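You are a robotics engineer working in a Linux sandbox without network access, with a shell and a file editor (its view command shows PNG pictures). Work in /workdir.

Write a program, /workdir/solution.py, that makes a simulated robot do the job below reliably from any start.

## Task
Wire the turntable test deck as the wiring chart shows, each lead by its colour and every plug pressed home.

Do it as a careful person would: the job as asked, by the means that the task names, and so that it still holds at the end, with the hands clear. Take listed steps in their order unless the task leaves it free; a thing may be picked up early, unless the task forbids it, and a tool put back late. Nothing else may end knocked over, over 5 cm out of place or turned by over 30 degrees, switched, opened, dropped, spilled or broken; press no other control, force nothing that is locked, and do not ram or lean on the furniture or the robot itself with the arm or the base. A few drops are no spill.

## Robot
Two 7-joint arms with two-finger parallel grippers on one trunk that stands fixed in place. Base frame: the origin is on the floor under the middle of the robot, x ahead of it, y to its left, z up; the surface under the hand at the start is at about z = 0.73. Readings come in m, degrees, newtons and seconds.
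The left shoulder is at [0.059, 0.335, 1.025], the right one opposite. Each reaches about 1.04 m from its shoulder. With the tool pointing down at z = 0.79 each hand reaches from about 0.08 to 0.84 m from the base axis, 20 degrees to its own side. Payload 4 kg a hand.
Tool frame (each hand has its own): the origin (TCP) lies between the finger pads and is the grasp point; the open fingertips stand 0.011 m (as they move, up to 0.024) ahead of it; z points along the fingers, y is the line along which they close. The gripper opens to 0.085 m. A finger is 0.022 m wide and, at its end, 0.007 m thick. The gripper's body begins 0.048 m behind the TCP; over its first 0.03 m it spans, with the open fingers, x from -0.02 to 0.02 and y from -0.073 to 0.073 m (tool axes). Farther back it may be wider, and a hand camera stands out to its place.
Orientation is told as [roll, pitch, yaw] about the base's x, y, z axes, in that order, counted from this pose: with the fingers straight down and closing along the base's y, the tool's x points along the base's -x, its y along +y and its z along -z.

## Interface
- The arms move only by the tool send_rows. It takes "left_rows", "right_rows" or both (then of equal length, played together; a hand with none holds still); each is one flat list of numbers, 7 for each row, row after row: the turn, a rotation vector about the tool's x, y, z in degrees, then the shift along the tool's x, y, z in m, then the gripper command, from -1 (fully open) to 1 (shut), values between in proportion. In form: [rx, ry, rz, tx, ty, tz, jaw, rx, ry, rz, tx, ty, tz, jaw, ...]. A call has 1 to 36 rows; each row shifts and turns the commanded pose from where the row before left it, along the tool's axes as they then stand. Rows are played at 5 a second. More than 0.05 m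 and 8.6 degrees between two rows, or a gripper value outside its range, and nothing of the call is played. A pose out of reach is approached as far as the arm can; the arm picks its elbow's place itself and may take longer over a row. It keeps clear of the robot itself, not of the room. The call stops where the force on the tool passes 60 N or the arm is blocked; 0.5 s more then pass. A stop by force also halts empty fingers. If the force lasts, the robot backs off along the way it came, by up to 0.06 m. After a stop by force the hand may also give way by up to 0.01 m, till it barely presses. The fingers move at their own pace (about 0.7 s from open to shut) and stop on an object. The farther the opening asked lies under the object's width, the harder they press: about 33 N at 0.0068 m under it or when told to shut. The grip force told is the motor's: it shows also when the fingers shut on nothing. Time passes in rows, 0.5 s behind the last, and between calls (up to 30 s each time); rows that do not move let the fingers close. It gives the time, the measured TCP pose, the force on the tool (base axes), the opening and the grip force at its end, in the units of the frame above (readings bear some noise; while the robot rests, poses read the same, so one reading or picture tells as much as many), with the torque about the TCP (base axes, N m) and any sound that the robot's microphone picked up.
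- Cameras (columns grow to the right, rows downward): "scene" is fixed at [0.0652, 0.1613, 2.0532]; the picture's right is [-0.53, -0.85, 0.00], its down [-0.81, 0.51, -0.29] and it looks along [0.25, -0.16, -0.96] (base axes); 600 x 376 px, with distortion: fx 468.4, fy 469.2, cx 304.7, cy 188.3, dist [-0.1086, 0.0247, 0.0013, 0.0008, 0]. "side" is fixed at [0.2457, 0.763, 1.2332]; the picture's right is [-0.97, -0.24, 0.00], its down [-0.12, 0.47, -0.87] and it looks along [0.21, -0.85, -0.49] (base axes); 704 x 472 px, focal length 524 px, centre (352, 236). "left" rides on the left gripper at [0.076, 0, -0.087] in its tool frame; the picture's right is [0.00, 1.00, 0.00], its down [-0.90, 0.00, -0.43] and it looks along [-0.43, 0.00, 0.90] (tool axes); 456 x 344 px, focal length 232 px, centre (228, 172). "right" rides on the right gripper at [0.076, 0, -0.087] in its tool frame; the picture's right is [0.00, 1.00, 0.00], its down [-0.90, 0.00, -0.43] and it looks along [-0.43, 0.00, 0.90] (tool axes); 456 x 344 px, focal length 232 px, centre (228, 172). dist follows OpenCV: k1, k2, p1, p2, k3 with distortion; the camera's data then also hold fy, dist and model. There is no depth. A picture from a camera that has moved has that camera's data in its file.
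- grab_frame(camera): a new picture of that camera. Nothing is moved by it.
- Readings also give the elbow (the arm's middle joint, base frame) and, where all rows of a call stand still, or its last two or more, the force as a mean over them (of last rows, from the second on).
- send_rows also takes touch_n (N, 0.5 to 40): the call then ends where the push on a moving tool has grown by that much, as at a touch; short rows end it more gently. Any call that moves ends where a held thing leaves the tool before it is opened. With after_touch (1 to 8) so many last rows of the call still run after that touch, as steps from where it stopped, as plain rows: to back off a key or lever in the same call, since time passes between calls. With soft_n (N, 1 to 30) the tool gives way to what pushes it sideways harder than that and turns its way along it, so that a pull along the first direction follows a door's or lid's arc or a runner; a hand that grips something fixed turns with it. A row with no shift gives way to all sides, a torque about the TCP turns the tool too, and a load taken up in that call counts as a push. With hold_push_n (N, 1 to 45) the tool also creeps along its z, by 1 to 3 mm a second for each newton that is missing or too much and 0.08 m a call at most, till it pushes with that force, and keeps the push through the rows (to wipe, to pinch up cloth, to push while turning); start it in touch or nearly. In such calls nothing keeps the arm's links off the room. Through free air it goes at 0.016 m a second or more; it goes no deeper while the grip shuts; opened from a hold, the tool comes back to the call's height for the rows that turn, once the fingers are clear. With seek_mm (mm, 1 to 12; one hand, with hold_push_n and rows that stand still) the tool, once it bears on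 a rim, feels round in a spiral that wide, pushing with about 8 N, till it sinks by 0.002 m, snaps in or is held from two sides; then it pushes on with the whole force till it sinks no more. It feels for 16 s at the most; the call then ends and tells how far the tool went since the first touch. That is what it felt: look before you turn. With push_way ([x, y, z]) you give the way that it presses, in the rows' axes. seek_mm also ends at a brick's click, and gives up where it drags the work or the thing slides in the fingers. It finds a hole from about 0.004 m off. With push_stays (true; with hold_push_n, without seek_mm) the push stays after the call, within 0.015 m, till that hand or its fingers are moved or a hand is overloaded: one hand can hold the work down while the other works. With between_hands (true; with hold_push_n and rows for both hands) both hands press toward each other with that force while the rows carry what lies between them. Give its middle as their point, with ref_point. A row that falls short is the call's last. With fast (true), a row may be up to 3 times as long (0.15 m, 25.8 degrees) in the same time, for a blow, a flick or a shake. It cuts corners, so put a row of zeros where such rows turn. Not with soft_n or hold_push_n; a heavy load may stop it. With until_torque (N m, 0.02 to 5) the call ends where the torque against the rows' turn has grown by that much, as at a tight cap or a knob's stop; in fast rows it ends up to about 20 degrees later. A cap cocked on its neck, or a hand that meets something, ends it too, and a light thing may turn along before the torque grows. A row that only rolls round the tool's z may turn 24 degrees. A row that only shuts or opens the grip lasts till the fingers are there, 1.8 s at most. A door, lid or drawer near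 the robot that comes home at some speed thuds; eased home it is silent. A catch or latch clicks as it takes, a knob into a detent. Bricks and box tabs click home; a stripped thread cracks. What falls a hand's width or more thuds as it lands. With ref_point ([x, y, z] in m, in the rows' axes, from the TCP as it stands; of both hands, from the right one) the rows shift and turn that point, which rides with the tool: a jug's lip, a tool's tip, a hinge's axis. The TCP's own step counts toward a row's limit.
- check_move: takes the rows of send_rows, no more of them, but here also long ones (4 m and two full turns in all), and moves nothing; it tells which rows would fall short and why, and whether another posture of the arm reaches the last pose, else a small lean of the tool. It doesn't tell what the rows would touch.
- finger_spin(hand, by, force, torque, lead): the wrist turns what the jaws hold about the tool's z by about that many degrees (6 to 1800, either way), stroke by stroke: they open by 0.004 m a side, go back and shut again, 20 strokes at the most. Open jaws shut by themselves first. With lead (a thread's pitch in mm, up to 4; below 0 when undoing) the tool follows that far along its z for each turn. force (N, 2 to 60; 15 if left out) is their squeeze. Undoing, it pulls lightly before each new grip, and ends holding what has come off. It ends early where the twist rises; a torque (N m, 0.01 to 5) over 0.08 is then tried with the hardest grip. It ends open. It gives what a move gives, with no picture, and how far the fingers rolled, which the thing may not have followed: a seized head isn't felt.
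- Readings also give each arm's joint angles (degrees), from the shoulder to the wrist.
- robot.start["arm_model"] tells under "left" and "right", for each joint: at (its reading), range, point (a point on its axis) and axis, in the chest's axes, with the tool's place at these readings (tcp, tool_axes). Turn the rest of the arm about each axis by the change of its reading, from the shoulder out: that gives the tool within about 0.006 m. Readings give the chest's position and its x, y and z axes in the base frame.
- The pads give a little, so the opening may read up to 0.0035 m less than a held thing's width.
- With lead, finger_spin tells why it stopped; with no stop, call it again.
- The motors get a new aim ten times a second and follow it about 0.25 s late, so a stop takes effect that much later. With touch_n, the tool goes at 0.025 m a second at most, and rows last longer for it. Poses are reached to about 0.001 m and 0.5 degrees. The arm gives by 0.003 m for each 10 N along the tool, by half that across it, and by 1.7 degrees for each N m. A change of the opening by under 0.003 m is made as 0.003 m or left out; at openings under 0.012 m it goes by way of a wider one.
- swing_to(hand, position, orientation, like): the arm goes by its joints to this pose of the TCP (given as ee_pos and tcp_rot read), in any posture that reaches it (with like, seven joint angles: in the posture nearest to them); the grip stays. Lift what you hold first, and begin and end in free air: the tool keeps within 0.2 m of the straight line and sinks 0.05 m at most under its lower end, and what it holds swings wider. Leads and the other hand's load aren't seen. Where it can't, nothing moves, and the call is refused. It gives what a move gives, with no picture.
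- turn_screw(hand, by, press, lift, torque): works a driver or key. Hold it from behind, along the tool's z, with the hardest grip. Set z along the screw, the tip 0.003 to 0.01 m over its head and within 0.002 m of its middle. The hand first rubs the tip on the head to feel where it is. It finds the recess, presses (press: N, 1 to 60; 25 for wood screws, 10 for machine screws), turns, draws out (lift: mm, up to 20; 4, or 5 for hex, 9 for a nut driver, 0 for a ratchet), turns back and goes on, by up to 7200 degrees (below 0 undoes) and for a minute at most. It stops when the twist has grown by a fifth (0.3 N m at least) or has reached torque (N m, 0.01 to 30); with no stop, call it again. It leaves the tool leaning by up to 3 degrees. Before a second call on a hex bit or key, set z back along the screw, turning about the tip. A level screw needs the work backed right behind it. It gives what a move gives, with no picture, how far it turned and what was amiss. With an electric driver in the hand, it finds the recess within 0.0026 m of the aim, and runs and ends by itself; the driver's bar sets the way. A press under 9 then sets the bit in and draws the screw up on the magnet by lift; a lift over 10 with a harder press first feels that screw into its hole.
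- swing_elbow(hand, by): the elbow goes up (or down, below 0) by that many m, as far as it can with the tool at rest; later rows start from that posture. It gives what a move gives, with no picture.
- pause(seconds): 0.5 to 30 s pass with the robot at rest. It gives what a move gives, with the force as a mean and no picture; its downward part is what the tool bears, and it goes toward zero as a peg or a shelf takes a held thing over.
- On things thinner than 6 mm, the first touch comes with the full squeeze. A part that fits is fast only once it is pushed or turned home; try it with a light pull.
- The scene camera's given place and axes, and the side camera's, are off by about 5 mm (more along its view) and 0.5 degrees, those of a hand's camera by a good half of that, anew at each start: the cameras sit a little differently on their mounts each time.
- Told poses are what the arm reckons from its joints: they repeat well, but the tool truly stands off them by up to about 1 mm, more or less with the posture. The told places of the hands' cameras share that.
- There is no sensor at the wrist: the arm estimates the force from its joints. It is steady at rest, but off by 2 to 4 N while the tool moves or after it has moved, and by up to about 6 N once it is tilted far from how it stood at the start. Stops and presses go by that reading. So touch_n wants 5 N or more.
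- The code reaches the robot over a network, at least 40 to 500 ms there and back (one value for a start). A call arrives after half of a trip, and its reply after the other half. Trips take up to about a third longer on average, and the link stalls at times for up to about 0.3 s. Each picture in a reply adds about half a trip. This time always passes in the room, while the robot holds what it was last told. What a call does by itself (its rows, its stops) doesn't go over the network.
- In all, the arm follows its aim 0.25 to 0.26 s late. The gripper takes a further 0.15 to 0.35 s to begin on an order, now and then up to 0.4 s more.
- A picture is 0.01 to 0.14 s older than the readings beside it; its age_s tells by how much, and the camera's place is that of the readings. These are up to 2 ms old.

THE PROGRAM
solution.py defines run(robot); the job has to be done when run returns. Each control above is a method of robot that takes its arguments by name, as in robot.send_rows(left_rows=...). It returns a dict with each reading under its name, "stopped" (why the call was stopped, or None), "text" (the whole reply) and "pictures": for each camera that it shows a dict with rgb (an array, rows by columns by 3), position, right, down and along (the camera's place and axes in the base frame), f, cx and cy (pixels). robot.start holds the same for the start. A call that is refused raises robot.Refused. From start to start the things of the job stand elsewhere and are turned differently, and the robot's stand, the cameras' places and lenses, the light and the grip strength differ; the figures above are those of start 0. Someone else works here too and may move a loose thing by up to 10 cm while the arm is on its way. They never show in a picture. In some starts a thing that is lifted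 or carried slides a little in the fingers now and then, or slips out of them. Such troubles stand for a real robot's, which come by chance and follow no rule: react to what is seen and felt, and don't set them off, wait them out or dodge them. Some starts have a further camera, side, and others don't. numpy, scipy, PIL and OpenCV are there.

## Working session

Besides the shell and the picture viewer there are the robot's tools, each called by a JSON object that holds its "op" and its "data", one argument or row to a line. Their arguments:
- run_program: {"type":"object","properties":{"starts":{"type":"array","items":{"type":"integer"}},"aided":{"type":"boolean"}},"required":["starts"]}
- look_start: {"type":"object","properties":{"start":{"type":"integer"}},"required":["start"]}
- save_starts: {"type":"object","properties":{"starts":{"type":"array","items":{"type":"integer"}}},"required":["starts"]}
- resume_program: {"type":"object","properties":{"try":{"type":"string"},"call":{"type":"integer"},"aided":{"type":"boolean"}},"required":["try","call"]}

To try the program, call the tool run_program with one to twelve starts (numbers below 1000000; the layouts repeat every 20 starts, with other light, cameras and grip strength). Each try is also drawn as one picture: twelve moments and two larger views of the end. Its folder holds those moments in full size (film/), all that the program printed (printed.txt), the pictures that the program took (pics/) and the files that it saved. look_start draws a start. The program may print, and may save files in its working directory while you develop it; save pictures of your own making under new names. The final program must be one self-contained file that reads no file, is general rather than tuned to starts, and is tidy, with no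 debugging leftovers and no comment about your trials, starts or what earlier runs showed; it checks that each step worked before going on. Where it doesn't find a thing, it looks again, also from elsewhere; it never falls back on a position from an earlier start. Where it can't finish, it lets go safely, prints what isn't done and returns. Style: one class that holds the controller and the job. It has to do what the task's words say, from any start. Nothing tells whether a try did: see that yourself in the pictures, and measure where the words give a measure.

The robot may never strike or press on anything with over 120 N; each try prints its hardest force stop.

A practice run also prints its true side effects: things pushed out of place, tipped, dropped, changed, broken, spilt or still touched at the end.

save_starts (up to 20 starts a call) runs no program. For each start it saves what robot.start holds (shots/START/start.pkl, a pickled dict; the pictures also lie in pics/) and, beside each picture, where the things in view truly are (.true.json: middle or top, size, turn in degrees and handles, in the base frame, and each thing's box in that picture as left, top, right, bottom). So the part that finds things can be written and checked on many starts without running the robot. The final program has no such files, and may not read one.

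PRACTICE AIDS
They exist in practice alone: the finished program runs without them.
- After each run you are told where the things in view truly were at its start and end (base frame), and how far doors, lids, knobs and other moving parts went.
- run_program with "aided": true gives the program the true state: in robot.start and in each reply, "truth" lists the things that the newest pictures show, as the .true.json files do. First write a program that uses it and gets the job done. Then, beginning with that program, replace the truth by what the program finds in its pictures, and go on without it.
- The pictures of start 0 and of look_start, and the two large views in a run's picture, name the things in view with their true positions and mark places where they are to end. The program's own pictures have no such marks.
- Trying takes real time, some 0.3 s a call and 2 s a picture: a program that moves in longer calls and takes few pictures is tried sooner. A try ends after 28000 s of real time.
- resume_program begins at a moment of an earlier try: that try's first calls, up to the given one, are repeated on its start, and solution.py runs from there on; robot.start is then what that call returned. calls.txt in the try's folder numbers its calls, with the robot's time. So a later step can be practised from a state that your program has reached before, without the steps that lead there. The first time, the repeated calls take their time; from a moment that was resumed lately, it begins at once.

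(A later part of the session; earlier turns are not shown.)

View /workdir/tmp/s.png

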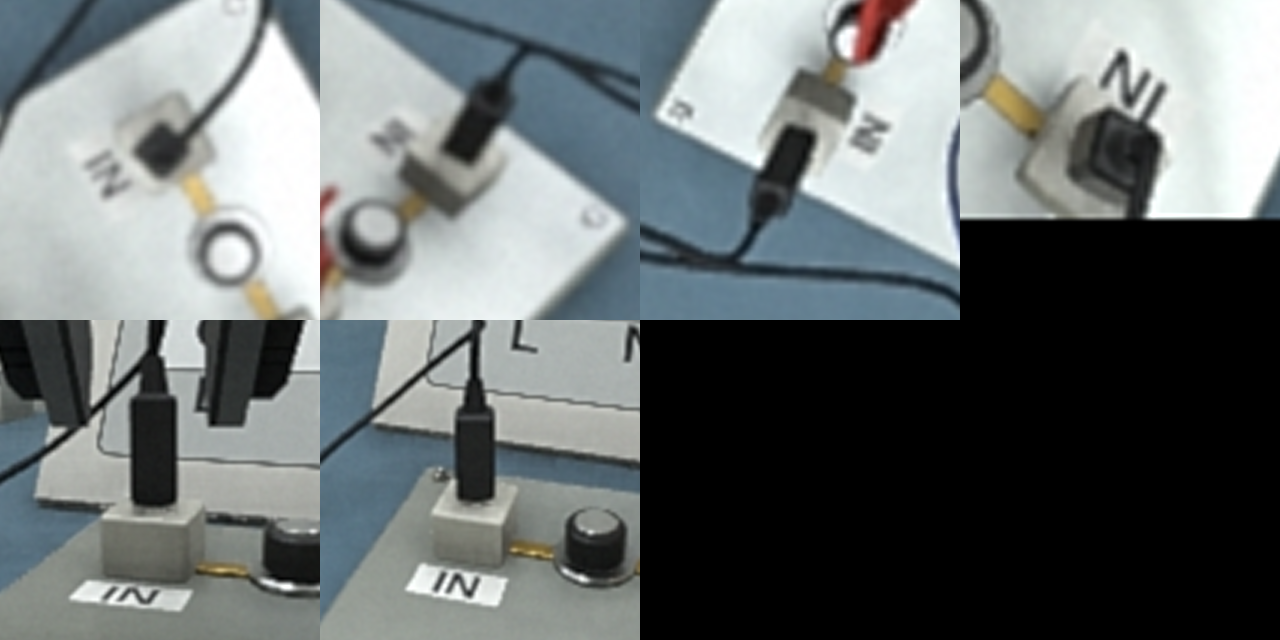

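{"op": "run_program", "data": {
  "starts": [410,411,412,413,414,415,416,417,418,419],
  "aided": false
}}

```text
start 410: the program ran to its end; ended at 1027 s after 603 calls; force stops 0; side effects: none; picture: runs/032_start410/film.png
truly, at the start (base frame, m): black lead middle [0.439, -0.222, 0.733]; black plug middle [0.347, -0.191, 0.736], turned -79.0 degrees; black plug middle [0.356, -0.234, 0.736], turned -79.0 degrees; red lead middle [0.551, 0.323, 0.733]; red plug middle [0.457, 0.324, 0.736], turned -77.0 degrees; red plug middle [0.467, 0.281, 0.736], turned -77.0 degrees; yellow lead middle [0.628, 0.144, 0.733]; yellow plug middle [0.535, 0.159, 0.736], turned -85.0 degrees; yellow plug middle [0.539, 0.115, 0.736], turned -86.0 degrees; blue lead middle [0.563, -0.373, 0.733]; blue plug middle [0.47, -0.369, 0.736], turned -79.0 degrees; blue plug middle [0.478, -0.412, 0.736], turned -79.0 degrees; wiring chart middle [0.773, -0.114, 0.863], turned -105.0 degrees; scrap tray middle [0.519, 0.465, 0.742], turned -90.0 degrees; display lens middle [0.419, -0.5, 0.737], turned -85.0 degrees
truly, at the end (base frame, m): black lead middle [0.576, 0.093, 0.806]; black plug middle [0.504, 0.055, 0.767], turned -90.0 degrees; black plug middle [0.594, 0.058, 0.767], turned -60.0 degrees; red lead middle [0.6, -0.082, 0.797]; red plug middle [0.594, -0.014, 0.767], turned -44.0 degrees; red plug middle [0.577, -0.095, 0.767], turned 90.0 degrees; yellow lead middle [0.538, -0.163, 0.845]; yellow plug middle [0.504, -0.175, 0.767], turned -60.0 degrees; yellow plug middle [0.577, -0.135, 0.767], turned -179.0 degrees; blue lead middle [0.539, -0.035, 0.83]; blue plug middle [0.504, -0.075, 0.767], turned -150.0 degrees; blue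 plug middle [0.504, 0.015, 0.767], turned -75.0 degrees; circuit board middle [0.419, -0.635, 0.742], turned -92.0 degrees; display lens middle [0.419, -0.5, 0.737], turned -85.0 degrees; rack hook middle [0.492, 0.612, 0.762], turned -90.0 degrees; charred cover middle [0.539, 0.72, 0.762], turned -90.0 degrees
The deck is wired as the chart shows.

start 411: the program ran to its end; ended at 986 s after 563 calls; force stops 0; side effects: none; picture: runs/032_start411/film.png
truly, at the start (base frame, m): black lead middle [0.434, -0.233, 0.733]; black plug middle [0.338, -0.238, 0.736], turned -59.0 degrees; black plug middle [0.361, -0.276, 0.736], turned -59.0 degrees; red lead middle [0.344, 0.171, 0.733]; red plug middle [0.258, 0.196, 0.736], turned -102.0 degrees; red plug middle [0.249, 0.153, 0.736], turned -102.0 degrees; yellow lead middle [0.498, 0.128, 0.733]; yellow plug middle [0.43, 0.189, 0.736], turned -122.0 degrees; yellow plug middle [0.406, 0.152, 0.736], turned -122.0 degrees; blue lead middle [0.336, -0.322, 0.733]; blue plug middle [0.251, -0.282, 0.736], turned -102.0 degrees; blue plug middle [0.242, -0.325, 0.736], turned -102.0 degrees; wiring chart middle [0.666, 0.057, 0.863], turned -94.0 degrees; display lens middle [0.319, -0.5, 0.737], turned -85.0 degrees
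truly, at the end (base frame, m): black lead middle [0.468, 0.094, 0.798]; black plug middle [0.494, 0.058, 0.767], turned -75.0 degrees; black plug middle [0.404, 0.055, 0.767], turned 45.0 degrees; red lead middle [0.524, -0.081, 0.802]; red plug middle [0.477, -0.095, 0.767], turned 75.0 degrees; red plug middle [0.494, -0.014, 0.767], turned -150.0 degrees; yellow lead middle [0.453, -0.179, 0.834]; yellow plug middle [0.477, -0.135, 0.767], turned -45.0 degrees; yellow plug middle [0.404, -0.175, 0.767], turned 105.0 degrees; blue lead middle [0.441, -0.033, 0.822]; blue plug middle [0.404, -0.075, 0.767], turned -149.0 degrees; blue plug middle [0.404, 0.015, 0.767], turned -59.0 degrees; circuit board middle [0.319, -0.635, 0.742], turned -92.0 degrees; rack hook middle [0.392, 0.612, 0.762], turned -90.0 degrees; display lens middle [0.319, -0.5, 0.737], turned -85.0 degrees; charred cover middle [0.439, 0.72, 0.762], turned -90.0 degrees
The deck is wired as the chart shows.

start 412: the program ran to its end; ended at 1266 s after 633 calls; force stops 0; side effects: none; picture: runs/032_start412/film.png
truly, at the start (base frame, m): black lead middle [0.496, -0.179, 0.733]; black plug middle [0.403, -0.183, 0.736], turned -74.0 degrees; black plug middle [0.415, -0.226, 0.736], turned -74.0 degrees; red lead middle [0.386, 0.398, 0.733]; red plug middle [0.298, 0.366, 0.736], turned -56.0 degrees; red plug middle [0.322, 0.33, 0.736], turned -56.0 degrees; yellow lead middle [0.331, 0.209, 0.733]; yellow plug middle [0.238, 0.198, 0.736], turned -70.0 degrees; yellow plug middle [0.253, 0.157, 0.736], turned -70.0 degrees; blue lead middle [0.391, -0.307, 0.733]; blue plug middle [0.306, -0.267, 0.736], turned -101.0 degrees; blue plug middle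 [0.298, -0.31, 0.736], turned -101.0 degrees; wiring chart middle [0.715, 0.024, 0.863], turned -93.0 degrees; display lens middle [0.319, -0.4, 0.737], turned -85.0 degrees; backing plate middle [0.504, -0.505, 0.736], turned -88.0 degrees; scrap tray middle [0.419, 0.565, 0.742], turned -90.0 degrees
truly, at the end (base frame, m): black lead middle [0.471, 0.191, 0.794]; black plug middle [0.404, 0.155, 0.767], turned -135.0 degrees; black plug middle [0.494, 0.158, 0.767], turned -75.0 degrees; red lead middle [0.48, 0.049, 0.786]; red plug middle [0.494, 0.086, 0.767], turned -15.0 degrees; red plug middle [0.477, 0.005, 0.767], turned 45.0 degrees; yellow lead middle [0.422, -0.007, 0.787]; yellow plug middle [0.404, -0.075, 0.767], turned -44.0 degrees; yellow plug middle [0.477, -0.034, 0.767], turned 30.0 degrees; blue lead middle [0.441, 0.067, 0.826]; blue plug middle [0.404, 0.025, 0.767], turned -150.0 degrees; blue plug middle [0.404, 0.115, 0.767], turned -60.0 degrees; circuit board middle [0.319, -0.535, 0.742], turned -92.0 degrees; rack hook middle [0.392, 0.712, 0.762], turned -90.0 degrees; scrap tray middle [0.419, 0.565, 0.742], turned -90.0 degrees; display lens middle [0.319, -0.4, 0.737], turned -85.0 degrees
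The red lead needs another go: the plug did not go home in COM.
The deck is wired as the chart shows.

start 413: the program ran to its end; ended at 1227 s after 613 calls; force stops 0; side effects: none; picture: runs/032_start413/film.png
truly, at the start (base frame, m): black lead middle [0.38, -0.22, 0.733]; black plug middle [0.301, -0.169, 0.736], turned -110.0 degrees; black plug middle [0.287, -0.21, 0.736], turned -110.0 degrees; red lead middle [0.336, 0.256, 0.733]; red plug middle [0.25, 0.224, 0.736], turned -60.0 degrees; red plug middle [0.272, 0.185, 0.736], turned -60.0 degrees; yellow lead middle [0.43, 0.177, 0.733]; yellow plug middle [0.351, 0.225, 0.736], turned -110.0 degrees; yellow plug middle [0.335, 0.184, 0.736], turned -110.0 degrees; blue lead middle [0.329, -0.356, 0.733]; blue plug middle [0.273, -0.281, 0.736], turned -130.0 degrees; blue plug middle [0.245, -0.315, 0.736], turned -130.0 degrees; display lens middle [0.319, -0.45, 0.737], turned -85.0 degrees; wiring chart middle [0.723, 0.033, 0.863], turned -74.0 degrees; backing plate middle [0.504, -0.555, 0.736], turned -88.0 degrees; circuit board middle [0.319, -0.585, 0.742], turned -92.0 degrees
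truly, at the end (base frame, m): black lead middle [0.47, 0.082, 0.786]; black plug middle [0.494, 0.108, 0.767], turned -136.0 degrees; black plug middle [0.404, 0.105, 0.767], turned 30.0 degrees; red lead middle [0.525, -0.011, 0.822]; red plug middle [0.478, -0.045, 0.767], turned -90.0 degrees; red plug middle [0.494, 0.036, 0.767], turned -75.0 degrees; yellow lead middle [0.43, -0.068, 0.79]; yellow plug middle [0.404, -0.125, 0.767], turned -134.0 degrees; yellow plug middle [0.477, -0.085, 0.767], turned 29.0 degrees; blue lead middle [0.437, 0.015, 0.834]; blue plug middle [0.404, -0.025, 0.767], turned -164.0 degrees; blue plug middle [0.404, 0.065, 0.767], turned -60.0 degrees; circuit board middle [0.319, -0.585, 0.742], turned -92.0 degrees; rack hook middle [0.392, 0.662, 0.762], turned -90.0 degrees; display lens middle [0.319, -0.45, 0.737], turned -85.0 degrees; scrap tray middle [0.419, 0.515, 0.742], turned -90.0 degrees
The deck is wired as the chart shows.

start 414: the program ran to its end; ended at 1217 s after 716 calls; force stops 0; side effects: none; picture: runs/032_start414/film.png
truly, at the start (base frame, m): black lead middle [0.414, -0.132, 0.733]; black plug middle [0.318, -0.121, 0.736], turned -75.0 degrees; black plug middle [0.33, -0.164, 0.736], turned -75.0 degrees; red lead middle [0.389, 0.293, 0.733]; red plug middle [0.306, 0.337, 0.736], turned -104.0 degrees; red plug middle [0.295, 0.294, 0.736], turned -104.0 degrees; yellow lead middle [0.38, 0.165, 0.738]; yellow plug middle [0.327, 0.168, 0.736], turned -120.0 degrees; yellow plug middle [0.306, 0.13, 0.736], turned -120.0 degrees; blue lead middle [0.453, -0.284, 0.733]; blue plug middle [0.359, -0.281, 0.736], turned -78.0 degrees; blue plug middle [0.368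, -0.324, 0.736], turned -78.0 degrees; wiring chart middle [0.75, 0.059, 0.863], turned -74.0 degrees; display lens middle [0.369, -0.4, 0.737], turned -85.0 degrees
truly, at the end (base frame, m): black lead middle [0.497, 0.125, 0.825]; black plug middle [0.544, 0.158, 0.767], turned -75.0 degrees; black plug middle [0.454, 0.155, 0.767], turned 15.0 degrees; red lead middle [0.517, 0.077, 0.809]; red plug middle [0.527, 0.005, 0.767], turned -44.0 degrees; red plug middle [0.544, 0.086, 0.767], turned -90.0 degrees; yellow lead middle [0.464, -0.028, 0.799]; yellow plug middle [0.454, -0.075, 0.767], turned -135.0 degrees; yellow plug middle [0.527, -0.035, 0.767], turned 31.0 degrees; blue lead middle [0.483, 0.086, 0.815]; blue plug middle [0.454, 0.115, 0.767], turned 30.0 degrees; blue plug middle [0.454, 0.025, 0.767], turned -151.0 degrees; circuit board middle [0.369, -0.535, 0.742], turned -92.0 degrees; rack hook middle [0.442, 0.712, 0.762], turned -90.0 degrees; scrap tray middle [0.469, 0.565, 0.742], turned -90.0 degrees; display lens middle [0.369, -0.4, 0.737], turned -85.0 degrees
The red lead needs another go: the plug did not go home in COM.
The deck is wired as the chart shows.

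start 415: the program ran to its end; ended at 1178 s after 708 calls; force stops 0; side effects: none; picture: runs/032_start415/film.png
truly, at the start (base frame, m): black lead middle [0.605, -0.222, 0.733]; black plug middle [0.512, -0.234, 0.736], turned -69.0 degrees; black plug middle [0.528, -0.275, 0.736], turned -69.0 degrees; red lead middle [0.586, 0.346, 0.733]; red plug middle [0.494, 0.36, 0.736], turned -86.0 degrees; red plug middle [0.497, 0.317, 0.736], turned -86.0 degrees; yellow lead middle [0.426, 0.171, 0.733]; yellow plug middle [0.357, 0.227, 0.736], turned -126.0 degrees; yellow plug middle [0.332, 0.191, 0.736], turned -126.0 degrees; blue lead middle [0.455, -0.336, 0.733]; blue plug middle [0.365, -0.309, 0.736], turned -93.0 degrees; blue plug middle [0.363, -0.353, 0.736], turned -93.0 degrees; wiring chart middle [0.769, 0.073, 0.863], turned -94.0 degrees; scrap tray middle [0.469, 0.515, 0.742], turned -90.0 degrees; display lens middle [0.369, -0.45, 0.737], turned -85.0 degrees
truly, at the end (base frame, m): black lead middle [0.526, 0.136, 0.793]; black plug middle [0.454, 0.105, 0.767], turned -135.0 degrees; black plug middle [0.545, 0.108, 0.767], turned -90.0 degrees; red lead middle [0.577, -0.024, 0.82]; red plug middle [0.544, 0.036, 0.767], turned 150.0 degrees; red plug middle [0.528, -0.045, 0.767], turned -90.0 degrees; yellow lead middle [0.465, -0.062, 0.802]; yellow plug middle [0.454, -0.125, 0.767], turned -60.0 degrees; yellow plug middle [0.527, -0.084, 0.767], turned 31.0 degrees; blue lead middle [0.491, 0.017, 0.828]; blue plug middle [0.454, -0.025, 0.767], turned -150.0 degrees; blue plug middle [0.454, 0.065, 0.767], turned -60.0 degrees; circuit board middle [0.369, -0.585, 0.742], turned -92.0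 degrees; rack hook middle [0.442, 0.662, 0.762], turned -90.0 degrees; display lens middle [0.369, -0.45, 0.737], turned -85.0 degrees; scrap tray middle [0.469, 0.515, 0.742], turned -90.0 degrees
The deck is wired as the chart shows.

start 416: the program ran to its end; ended at 1010 s after 559 calls; force stops 0; side effects: none; picture: runs/032_start416/film.png
truly, at the start (base frame, m): black lead middle [0.379, -0.197, 0.733]; black plug middle [0.314, -0.126, 0.736], turned -113.0 degrees; black plug middle [0.297, -0.167, 0.736], turned -113.0 degrees; red lead middle [0.356, 0.282, 0.733]; red plug middle [0.263, 0.287, 0.736], turned -79.0 degrees; red plug middle [0.271, 0.244, 0.736], turned -80.0 degrees; yellow lead middle [0.475, 0.219, 0.733]; yellow plug middle [0.383, 0.232, 0.736], turned -84.0 degrees; yellow plug middle [0.387, 0.188, 0.736], turned -84.0 degrees; blue lead middle [0.44, -0.348, 0.733]; blue plug middle [0.347, -0.343, 0.736], turned -80.0 degrees; blue plug middle [0.355, -0.386, 0.736], turned -80.0 degrees; wiring chart middle [0.733, 0.04, 0.863], turned -82.0 degrees; display lens middle [0.319, -0.45, 0.737], turned -85.0 degrees
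truly, at the end (base frame, m): black lead middle [0.456, 0.062, 0.796]; black plug middle [0.494, 0.108, 0.767], turned -135.0 degrees; black plug middle [0.404, 0.105, 0.767], turned -46.0 degrees; red lead middle [0.443, 0.0, 0.815]; red plug middle [0.477, -0.045, 0.767], turned 0.0 degrees; red plug middle [0.494, 0.036, 0.767], turned 148.0 degrees; yellow lead middle [0.442, -0.058, 0.813]; yellow plug middle [0.404, -0.125, 0.767], turned -75.0 degrees; yellow plug middle [0.477, -0.085, 0.767], turned -45.0 degrees; blue lead middle [0.437, 0.015, 0.833]; blue plug middle [0.404, -0.025, 0.767], turned -150.0 degrees; blue plug middle [0.404, 0.065, 0.767], turned -60.0 degrees; circuit board middle [0.319, -0.585, 0.742], turned -92.0 degrees; rack hook middle [0.392, 0.662, 0.762], turned -90.0 degrees; display lens middle [0.319, -0.45, 0.737], turned -85.0 degrees; scrap tray middle [0.419, 0.515, 0.742], turned -90.0 degrees
The deck is wired as the chart shows.

start 417: the program ran to its end; ended at 1125 s after 616 calls; force stops 0; side effects: none; picture: runs/032_start417/film.png
truly, at the start (base frame, m): black lead middle [0.441, -0.156, 0.733]; black plug middle [0.382, -0.082, 0.736], turned -101.0 degrees; black plug middle [0.373, -0.125, 0.736], turned -101.0 degrees; red lead middle [0.589, 0.217, 0.733]; red plug middle [0.502, 0.252, 0.736], turned -98.0 degrees; red plug middle [0.496, 0.209, 0.736], turned -99.0 degrees; yellow lead middle [0.486, 0.195, 0.733]; yellow plug middle [0.4, 0.231, 0.736], turned -100.0 degrees; yellow plug middle [0.392, 0.188, 0.736], turned -100.0 degrees; blue lead middle [0.459, -0.314, 0.733]; blue plug middle [0.379, -0.265, 0.736], turned -108.0 degrees; blue plug middle [0.366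, -0.307, 0.736], turned -108.0 degrees; display lens middle [0.419, -0.45, 0.737], turned -85.0 degrees; scrap tray middle [0.519, 0.515, 0.742], turned -90.0 degrees; wiring chart middle [0.822, 0.071, 0.863], turned -86.0 degrees; circuit board middle [0.419, -0.585, 0.742], turned -92.0 degrees
truly, at the end (base frame, m): black lead middle [0.575, 0.076, 0.798]; black plug middle [0.504, 0.105, 0.767], turned -120.0 degrees; black plug middle [0.594, 0.108, 0.767], turned -90.0 degrees; red lead middle [0.632, -0.022, 0.812]; red plug middle [0.594, 0.036, 0.767], turned -150.0 degrees; red plug middle [0.578, -0.045, 0.767], turned -90.0 degrees; yellow lead middle [0.559, -0.121, 0.783]; yellow plug middle [0.577, -0.085, 0.767], turned 15.0 degrees; yellow plug middle [0.504, -0.125, 0.767], turned -45.0 degrees; blue lead middle [0.534, 0.035, 0.804]; blue plug middle [0.505, 0.065, 0.767], turned 14.0 degrees; blue plug middle [0.504, -0.025, 0.767], turned -151.0 degrees; circuit board middle [0.419, -0.585, 0.742], turned -92.0 degrees; rack hook middle [0.492, 0.662, 0.762], turned -90.0 degrees; display lens middle [0.419, -0.45, 0.737], turned -85.0 degrees; scrap tray middle [0.519, 0.515, 0.742], turned -90.0 degrees
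The blue lead needs another go: the socket is out of reach.
The deck is wired as the chart shows.

start 418: the program ran to its end; ended at 989 s after 544 calls; force stops 0; side effects: none; picture: runs/032_start418/film.png
truly, at the start (base frame, m): black lead middle [0.378, -0.175, 0.734]; black plug middle [0.303, -0.128, 0.736], turned -73.0 degrees; black plug middle [0.315, -0.17, 0.736], turned -73.0 degrees; red lead middle [0.503, 0.311, 0.733]; red plug middle [0.433, 0.373, 0.736], turned -119.0 degrees; red plug middle [0.414, 0.335, 0.736], turned -115.0 degrees; yellow lead middle [0.516, 0.234, 0.733]; yellow plug middle [0.421, 0.231, 0.736], turned -79.0 degrees; yellow plug middle [0.435, 0.19, 0.736], turned -73.0 degrees; blue lead middle [0.449, -0.314, 0.733]; blue plug middle [0.367, -0.268, 0.736], turned -106.0 degrees; blue plug middle [0.355, -0.311, 0.736], turned -106.0 degrees; wiring chart middle [0.681, -0.126, 0.863], turned -89.0 degrees; display lens middle [0.319, -0.45, 0.737], turned -85.0 degrees
truly, at the end (base frame, m): black lead middle [0.46, 0.144, 0.798]; black plug middle [0.494, 0.108, 0.767], turned -60.0 degrees; black plug middle [0.404, 0.105, 0.767], turned 45.0 degrees; red lead middle [0.464, 0.027, 0.792]; red plug middle [0.477, -0.045, 0.767], turned -104.0 degrees; red plug middle [0.494, 0.036, 0.767], turned -14.0 degrees; yellow lead middle [0.436, -0.06, 0.811]; yellow plug middle [0.477, -0.085, 0.767], turned -45.0 degrees; yellow plug middle [0.404, -0.125, 0.767], turned 105.0 degrees; blue lead middle [0.438, 0.016, 0.831]; blue plug middle [0.404, -0.025, 0.767], turned -150.0 degrees; blue plug middle [0.404, 0.065, 0.767], turned -60.0 degrees; circuit board middle [0.319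, -0.585, 0.742], turned -92.0 degrees; rack hook middle [0.392, 0.662, 0.762], turned -90.0 degrees; display lens middle [0.319, -0.45, 0.737], turned -85.0 degrees; scrap tray middle [0.419, 0.515, 0.742], turned -90.0 degrees
The deck is wired as the chart shows.

start 419: the program ran to its end; ended at 1050 s after 566 calls; force stops 0; side effects: none; picture: runs/032_start419/film.png
truly, at the start (base frame, m): black lead middle [0.323, -0.093, 0.733]; black plug middle [0.25, -0.033, 0.736], turned -91.0 degrees; black plug middle [0.249, -0.077, 0.736], turned -91.0 degrees; red lead middle [0.457, 0.411, 0.733]; red plug middle [0.363, 0.414, 0.736], turned -78.0 degrees; red plug middle [0.372, 0.371, 0.736], turned -78.0 degrees; yellow lead middle [0.37, 0.207, 0.733]; yellow plug middle [0.287, 0.209, 0.736], turned -94.0 degrees; yellow plug middle [0.283, 0.165, 0.736], turned -94.0 degrees; blue lead middle [0.418, -0.273, 0.733]; blue plug middle [0.332, -0.235, 0.736], turned -100.0 degrees; blue plug middle [0.324, -0.279, 0.736], turned -100.0 degrees; wiring chart middle [0.765, 0.041, 0.863], turned -87.0 degrees; display lens middle [0.319, -0.4, 0.737], turned -85.0 degrees; backing plate middle [0.504, -0.505, 0.736], turned -88.0 degrees; relay carton middle [0.844, -0.32, 0.755], turned -87.0 degrees
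truly, at the end (base frame, m): black lead middle [0.44, 0.126, 0.822]; black plug middle [0.494, 0.158, 0.767], turned -60.0 degrees; black plug middle [0.404, 0.155, 0.767], turned 0.0 degrees; red lead middle [0.512, 0.046, 0.78]; red plug middle [0.477, 0.005, 0.767], turned -44.0 degrees; red plug middle [0.494, 0.086, 0.767], turned -75.0 degrees; yellow lead middle [0.464, -0.084, 0.801]; yellow plug middle [0.477, -0.035, 0.767], turned 46.0 degrees; yellow plug middle [0.404, -0.075, 0.767], turned -134.0 degrees; blue lead middle [0.43, 0.09, 0.807]; blue plug middle [0.404, 0.115, 0.767], turned 30.0 degrees; blue plug middle [0.404, 0.025, 0.767], turned -150.0 degrees; circuit board middle [0.319, -0.535, 0.742], turned -92.0 degrees; rack hook middle [0.392, 0.712, 0.762], turned -90.0 degrees; scrap tray middle [0.419, 0.565, 0.742], turned -90.0 degrees; display lens middle [0.319, -0.4, 0.737], turned -85.0 degrees
The deck is wired as the chart shows.
```

```bash
cd /workdir && cmp solution.py runs/032_start419/solution.py && cmp solution.py runs/031_start400/solution.py && echo same; grep -n "open(\|pickle\|truth\|import \|#\|^class \|^def " solution.py; sed -n 200,204p runs/032_start412/calls.txt | cut -c1-220; echo; for w in thud pop slip "left the tool" crack; do echo "$w: $(grep -il "$w" runs/03[12]_start4*/calls.txt | tr '\n' ' ')"; done; grep -H "another go\|Looking again\|Not done\|set down\|pressed again" runs/03[12]_start4*/printed.txt; for d in runs/03[12]_start4*; do echo -n "${d: -3}:$(grep -c seek_mm $d/calls.txt) "; done
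```

```text
same
7:from collections import Counter
8:from itertools import combinations
9:from types import SimpleNamespace
11:import cv2
12:import numpy as np
13:from scipy.optimize import least_squares
14:from scipy.spatial.transform import Rotation
47:class DeckWiring:
75:    # ---- geometry
136:    # ---- room and clearance
230:    # ---- arm model
301:    # ---- motion
448:    # ---- pictures
493:    # ---- the deck
578:    # ---- the chart
640:    # ---- the plugs
892:    # ---- planning
1138:    # ---- handling
1376:    # ---- the job
1485:def run(robot):
200 408.9 s send_rows
201 409.2 s grab_frame
202 410.4 s check_move
203 412.0 s send_rows
204 412.3 s check_move

thud: 
pop: 
slip: 
left the tool: 
crack: 
runs/031_start400/printed.txt:The yellow lead needs another go: the socket is out of reach.
runs/032_start412/printed.txt:The red lead needs another go: the plug did not go home in COM.
runs/032_start414/printed.txt:The red lead needs another go: the plug did not go home in COM.
runs/032_start417/printed.txt:The blue lead needs another go: the socket is out of reach.
400:0 401:0 402:0 403:0 404:0 405:0 406:0 407:0 408:0 409:0 410:0 411:0 412:0 413:0 414:0 415:0 416:0 417:0 418:0 419:0 
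```

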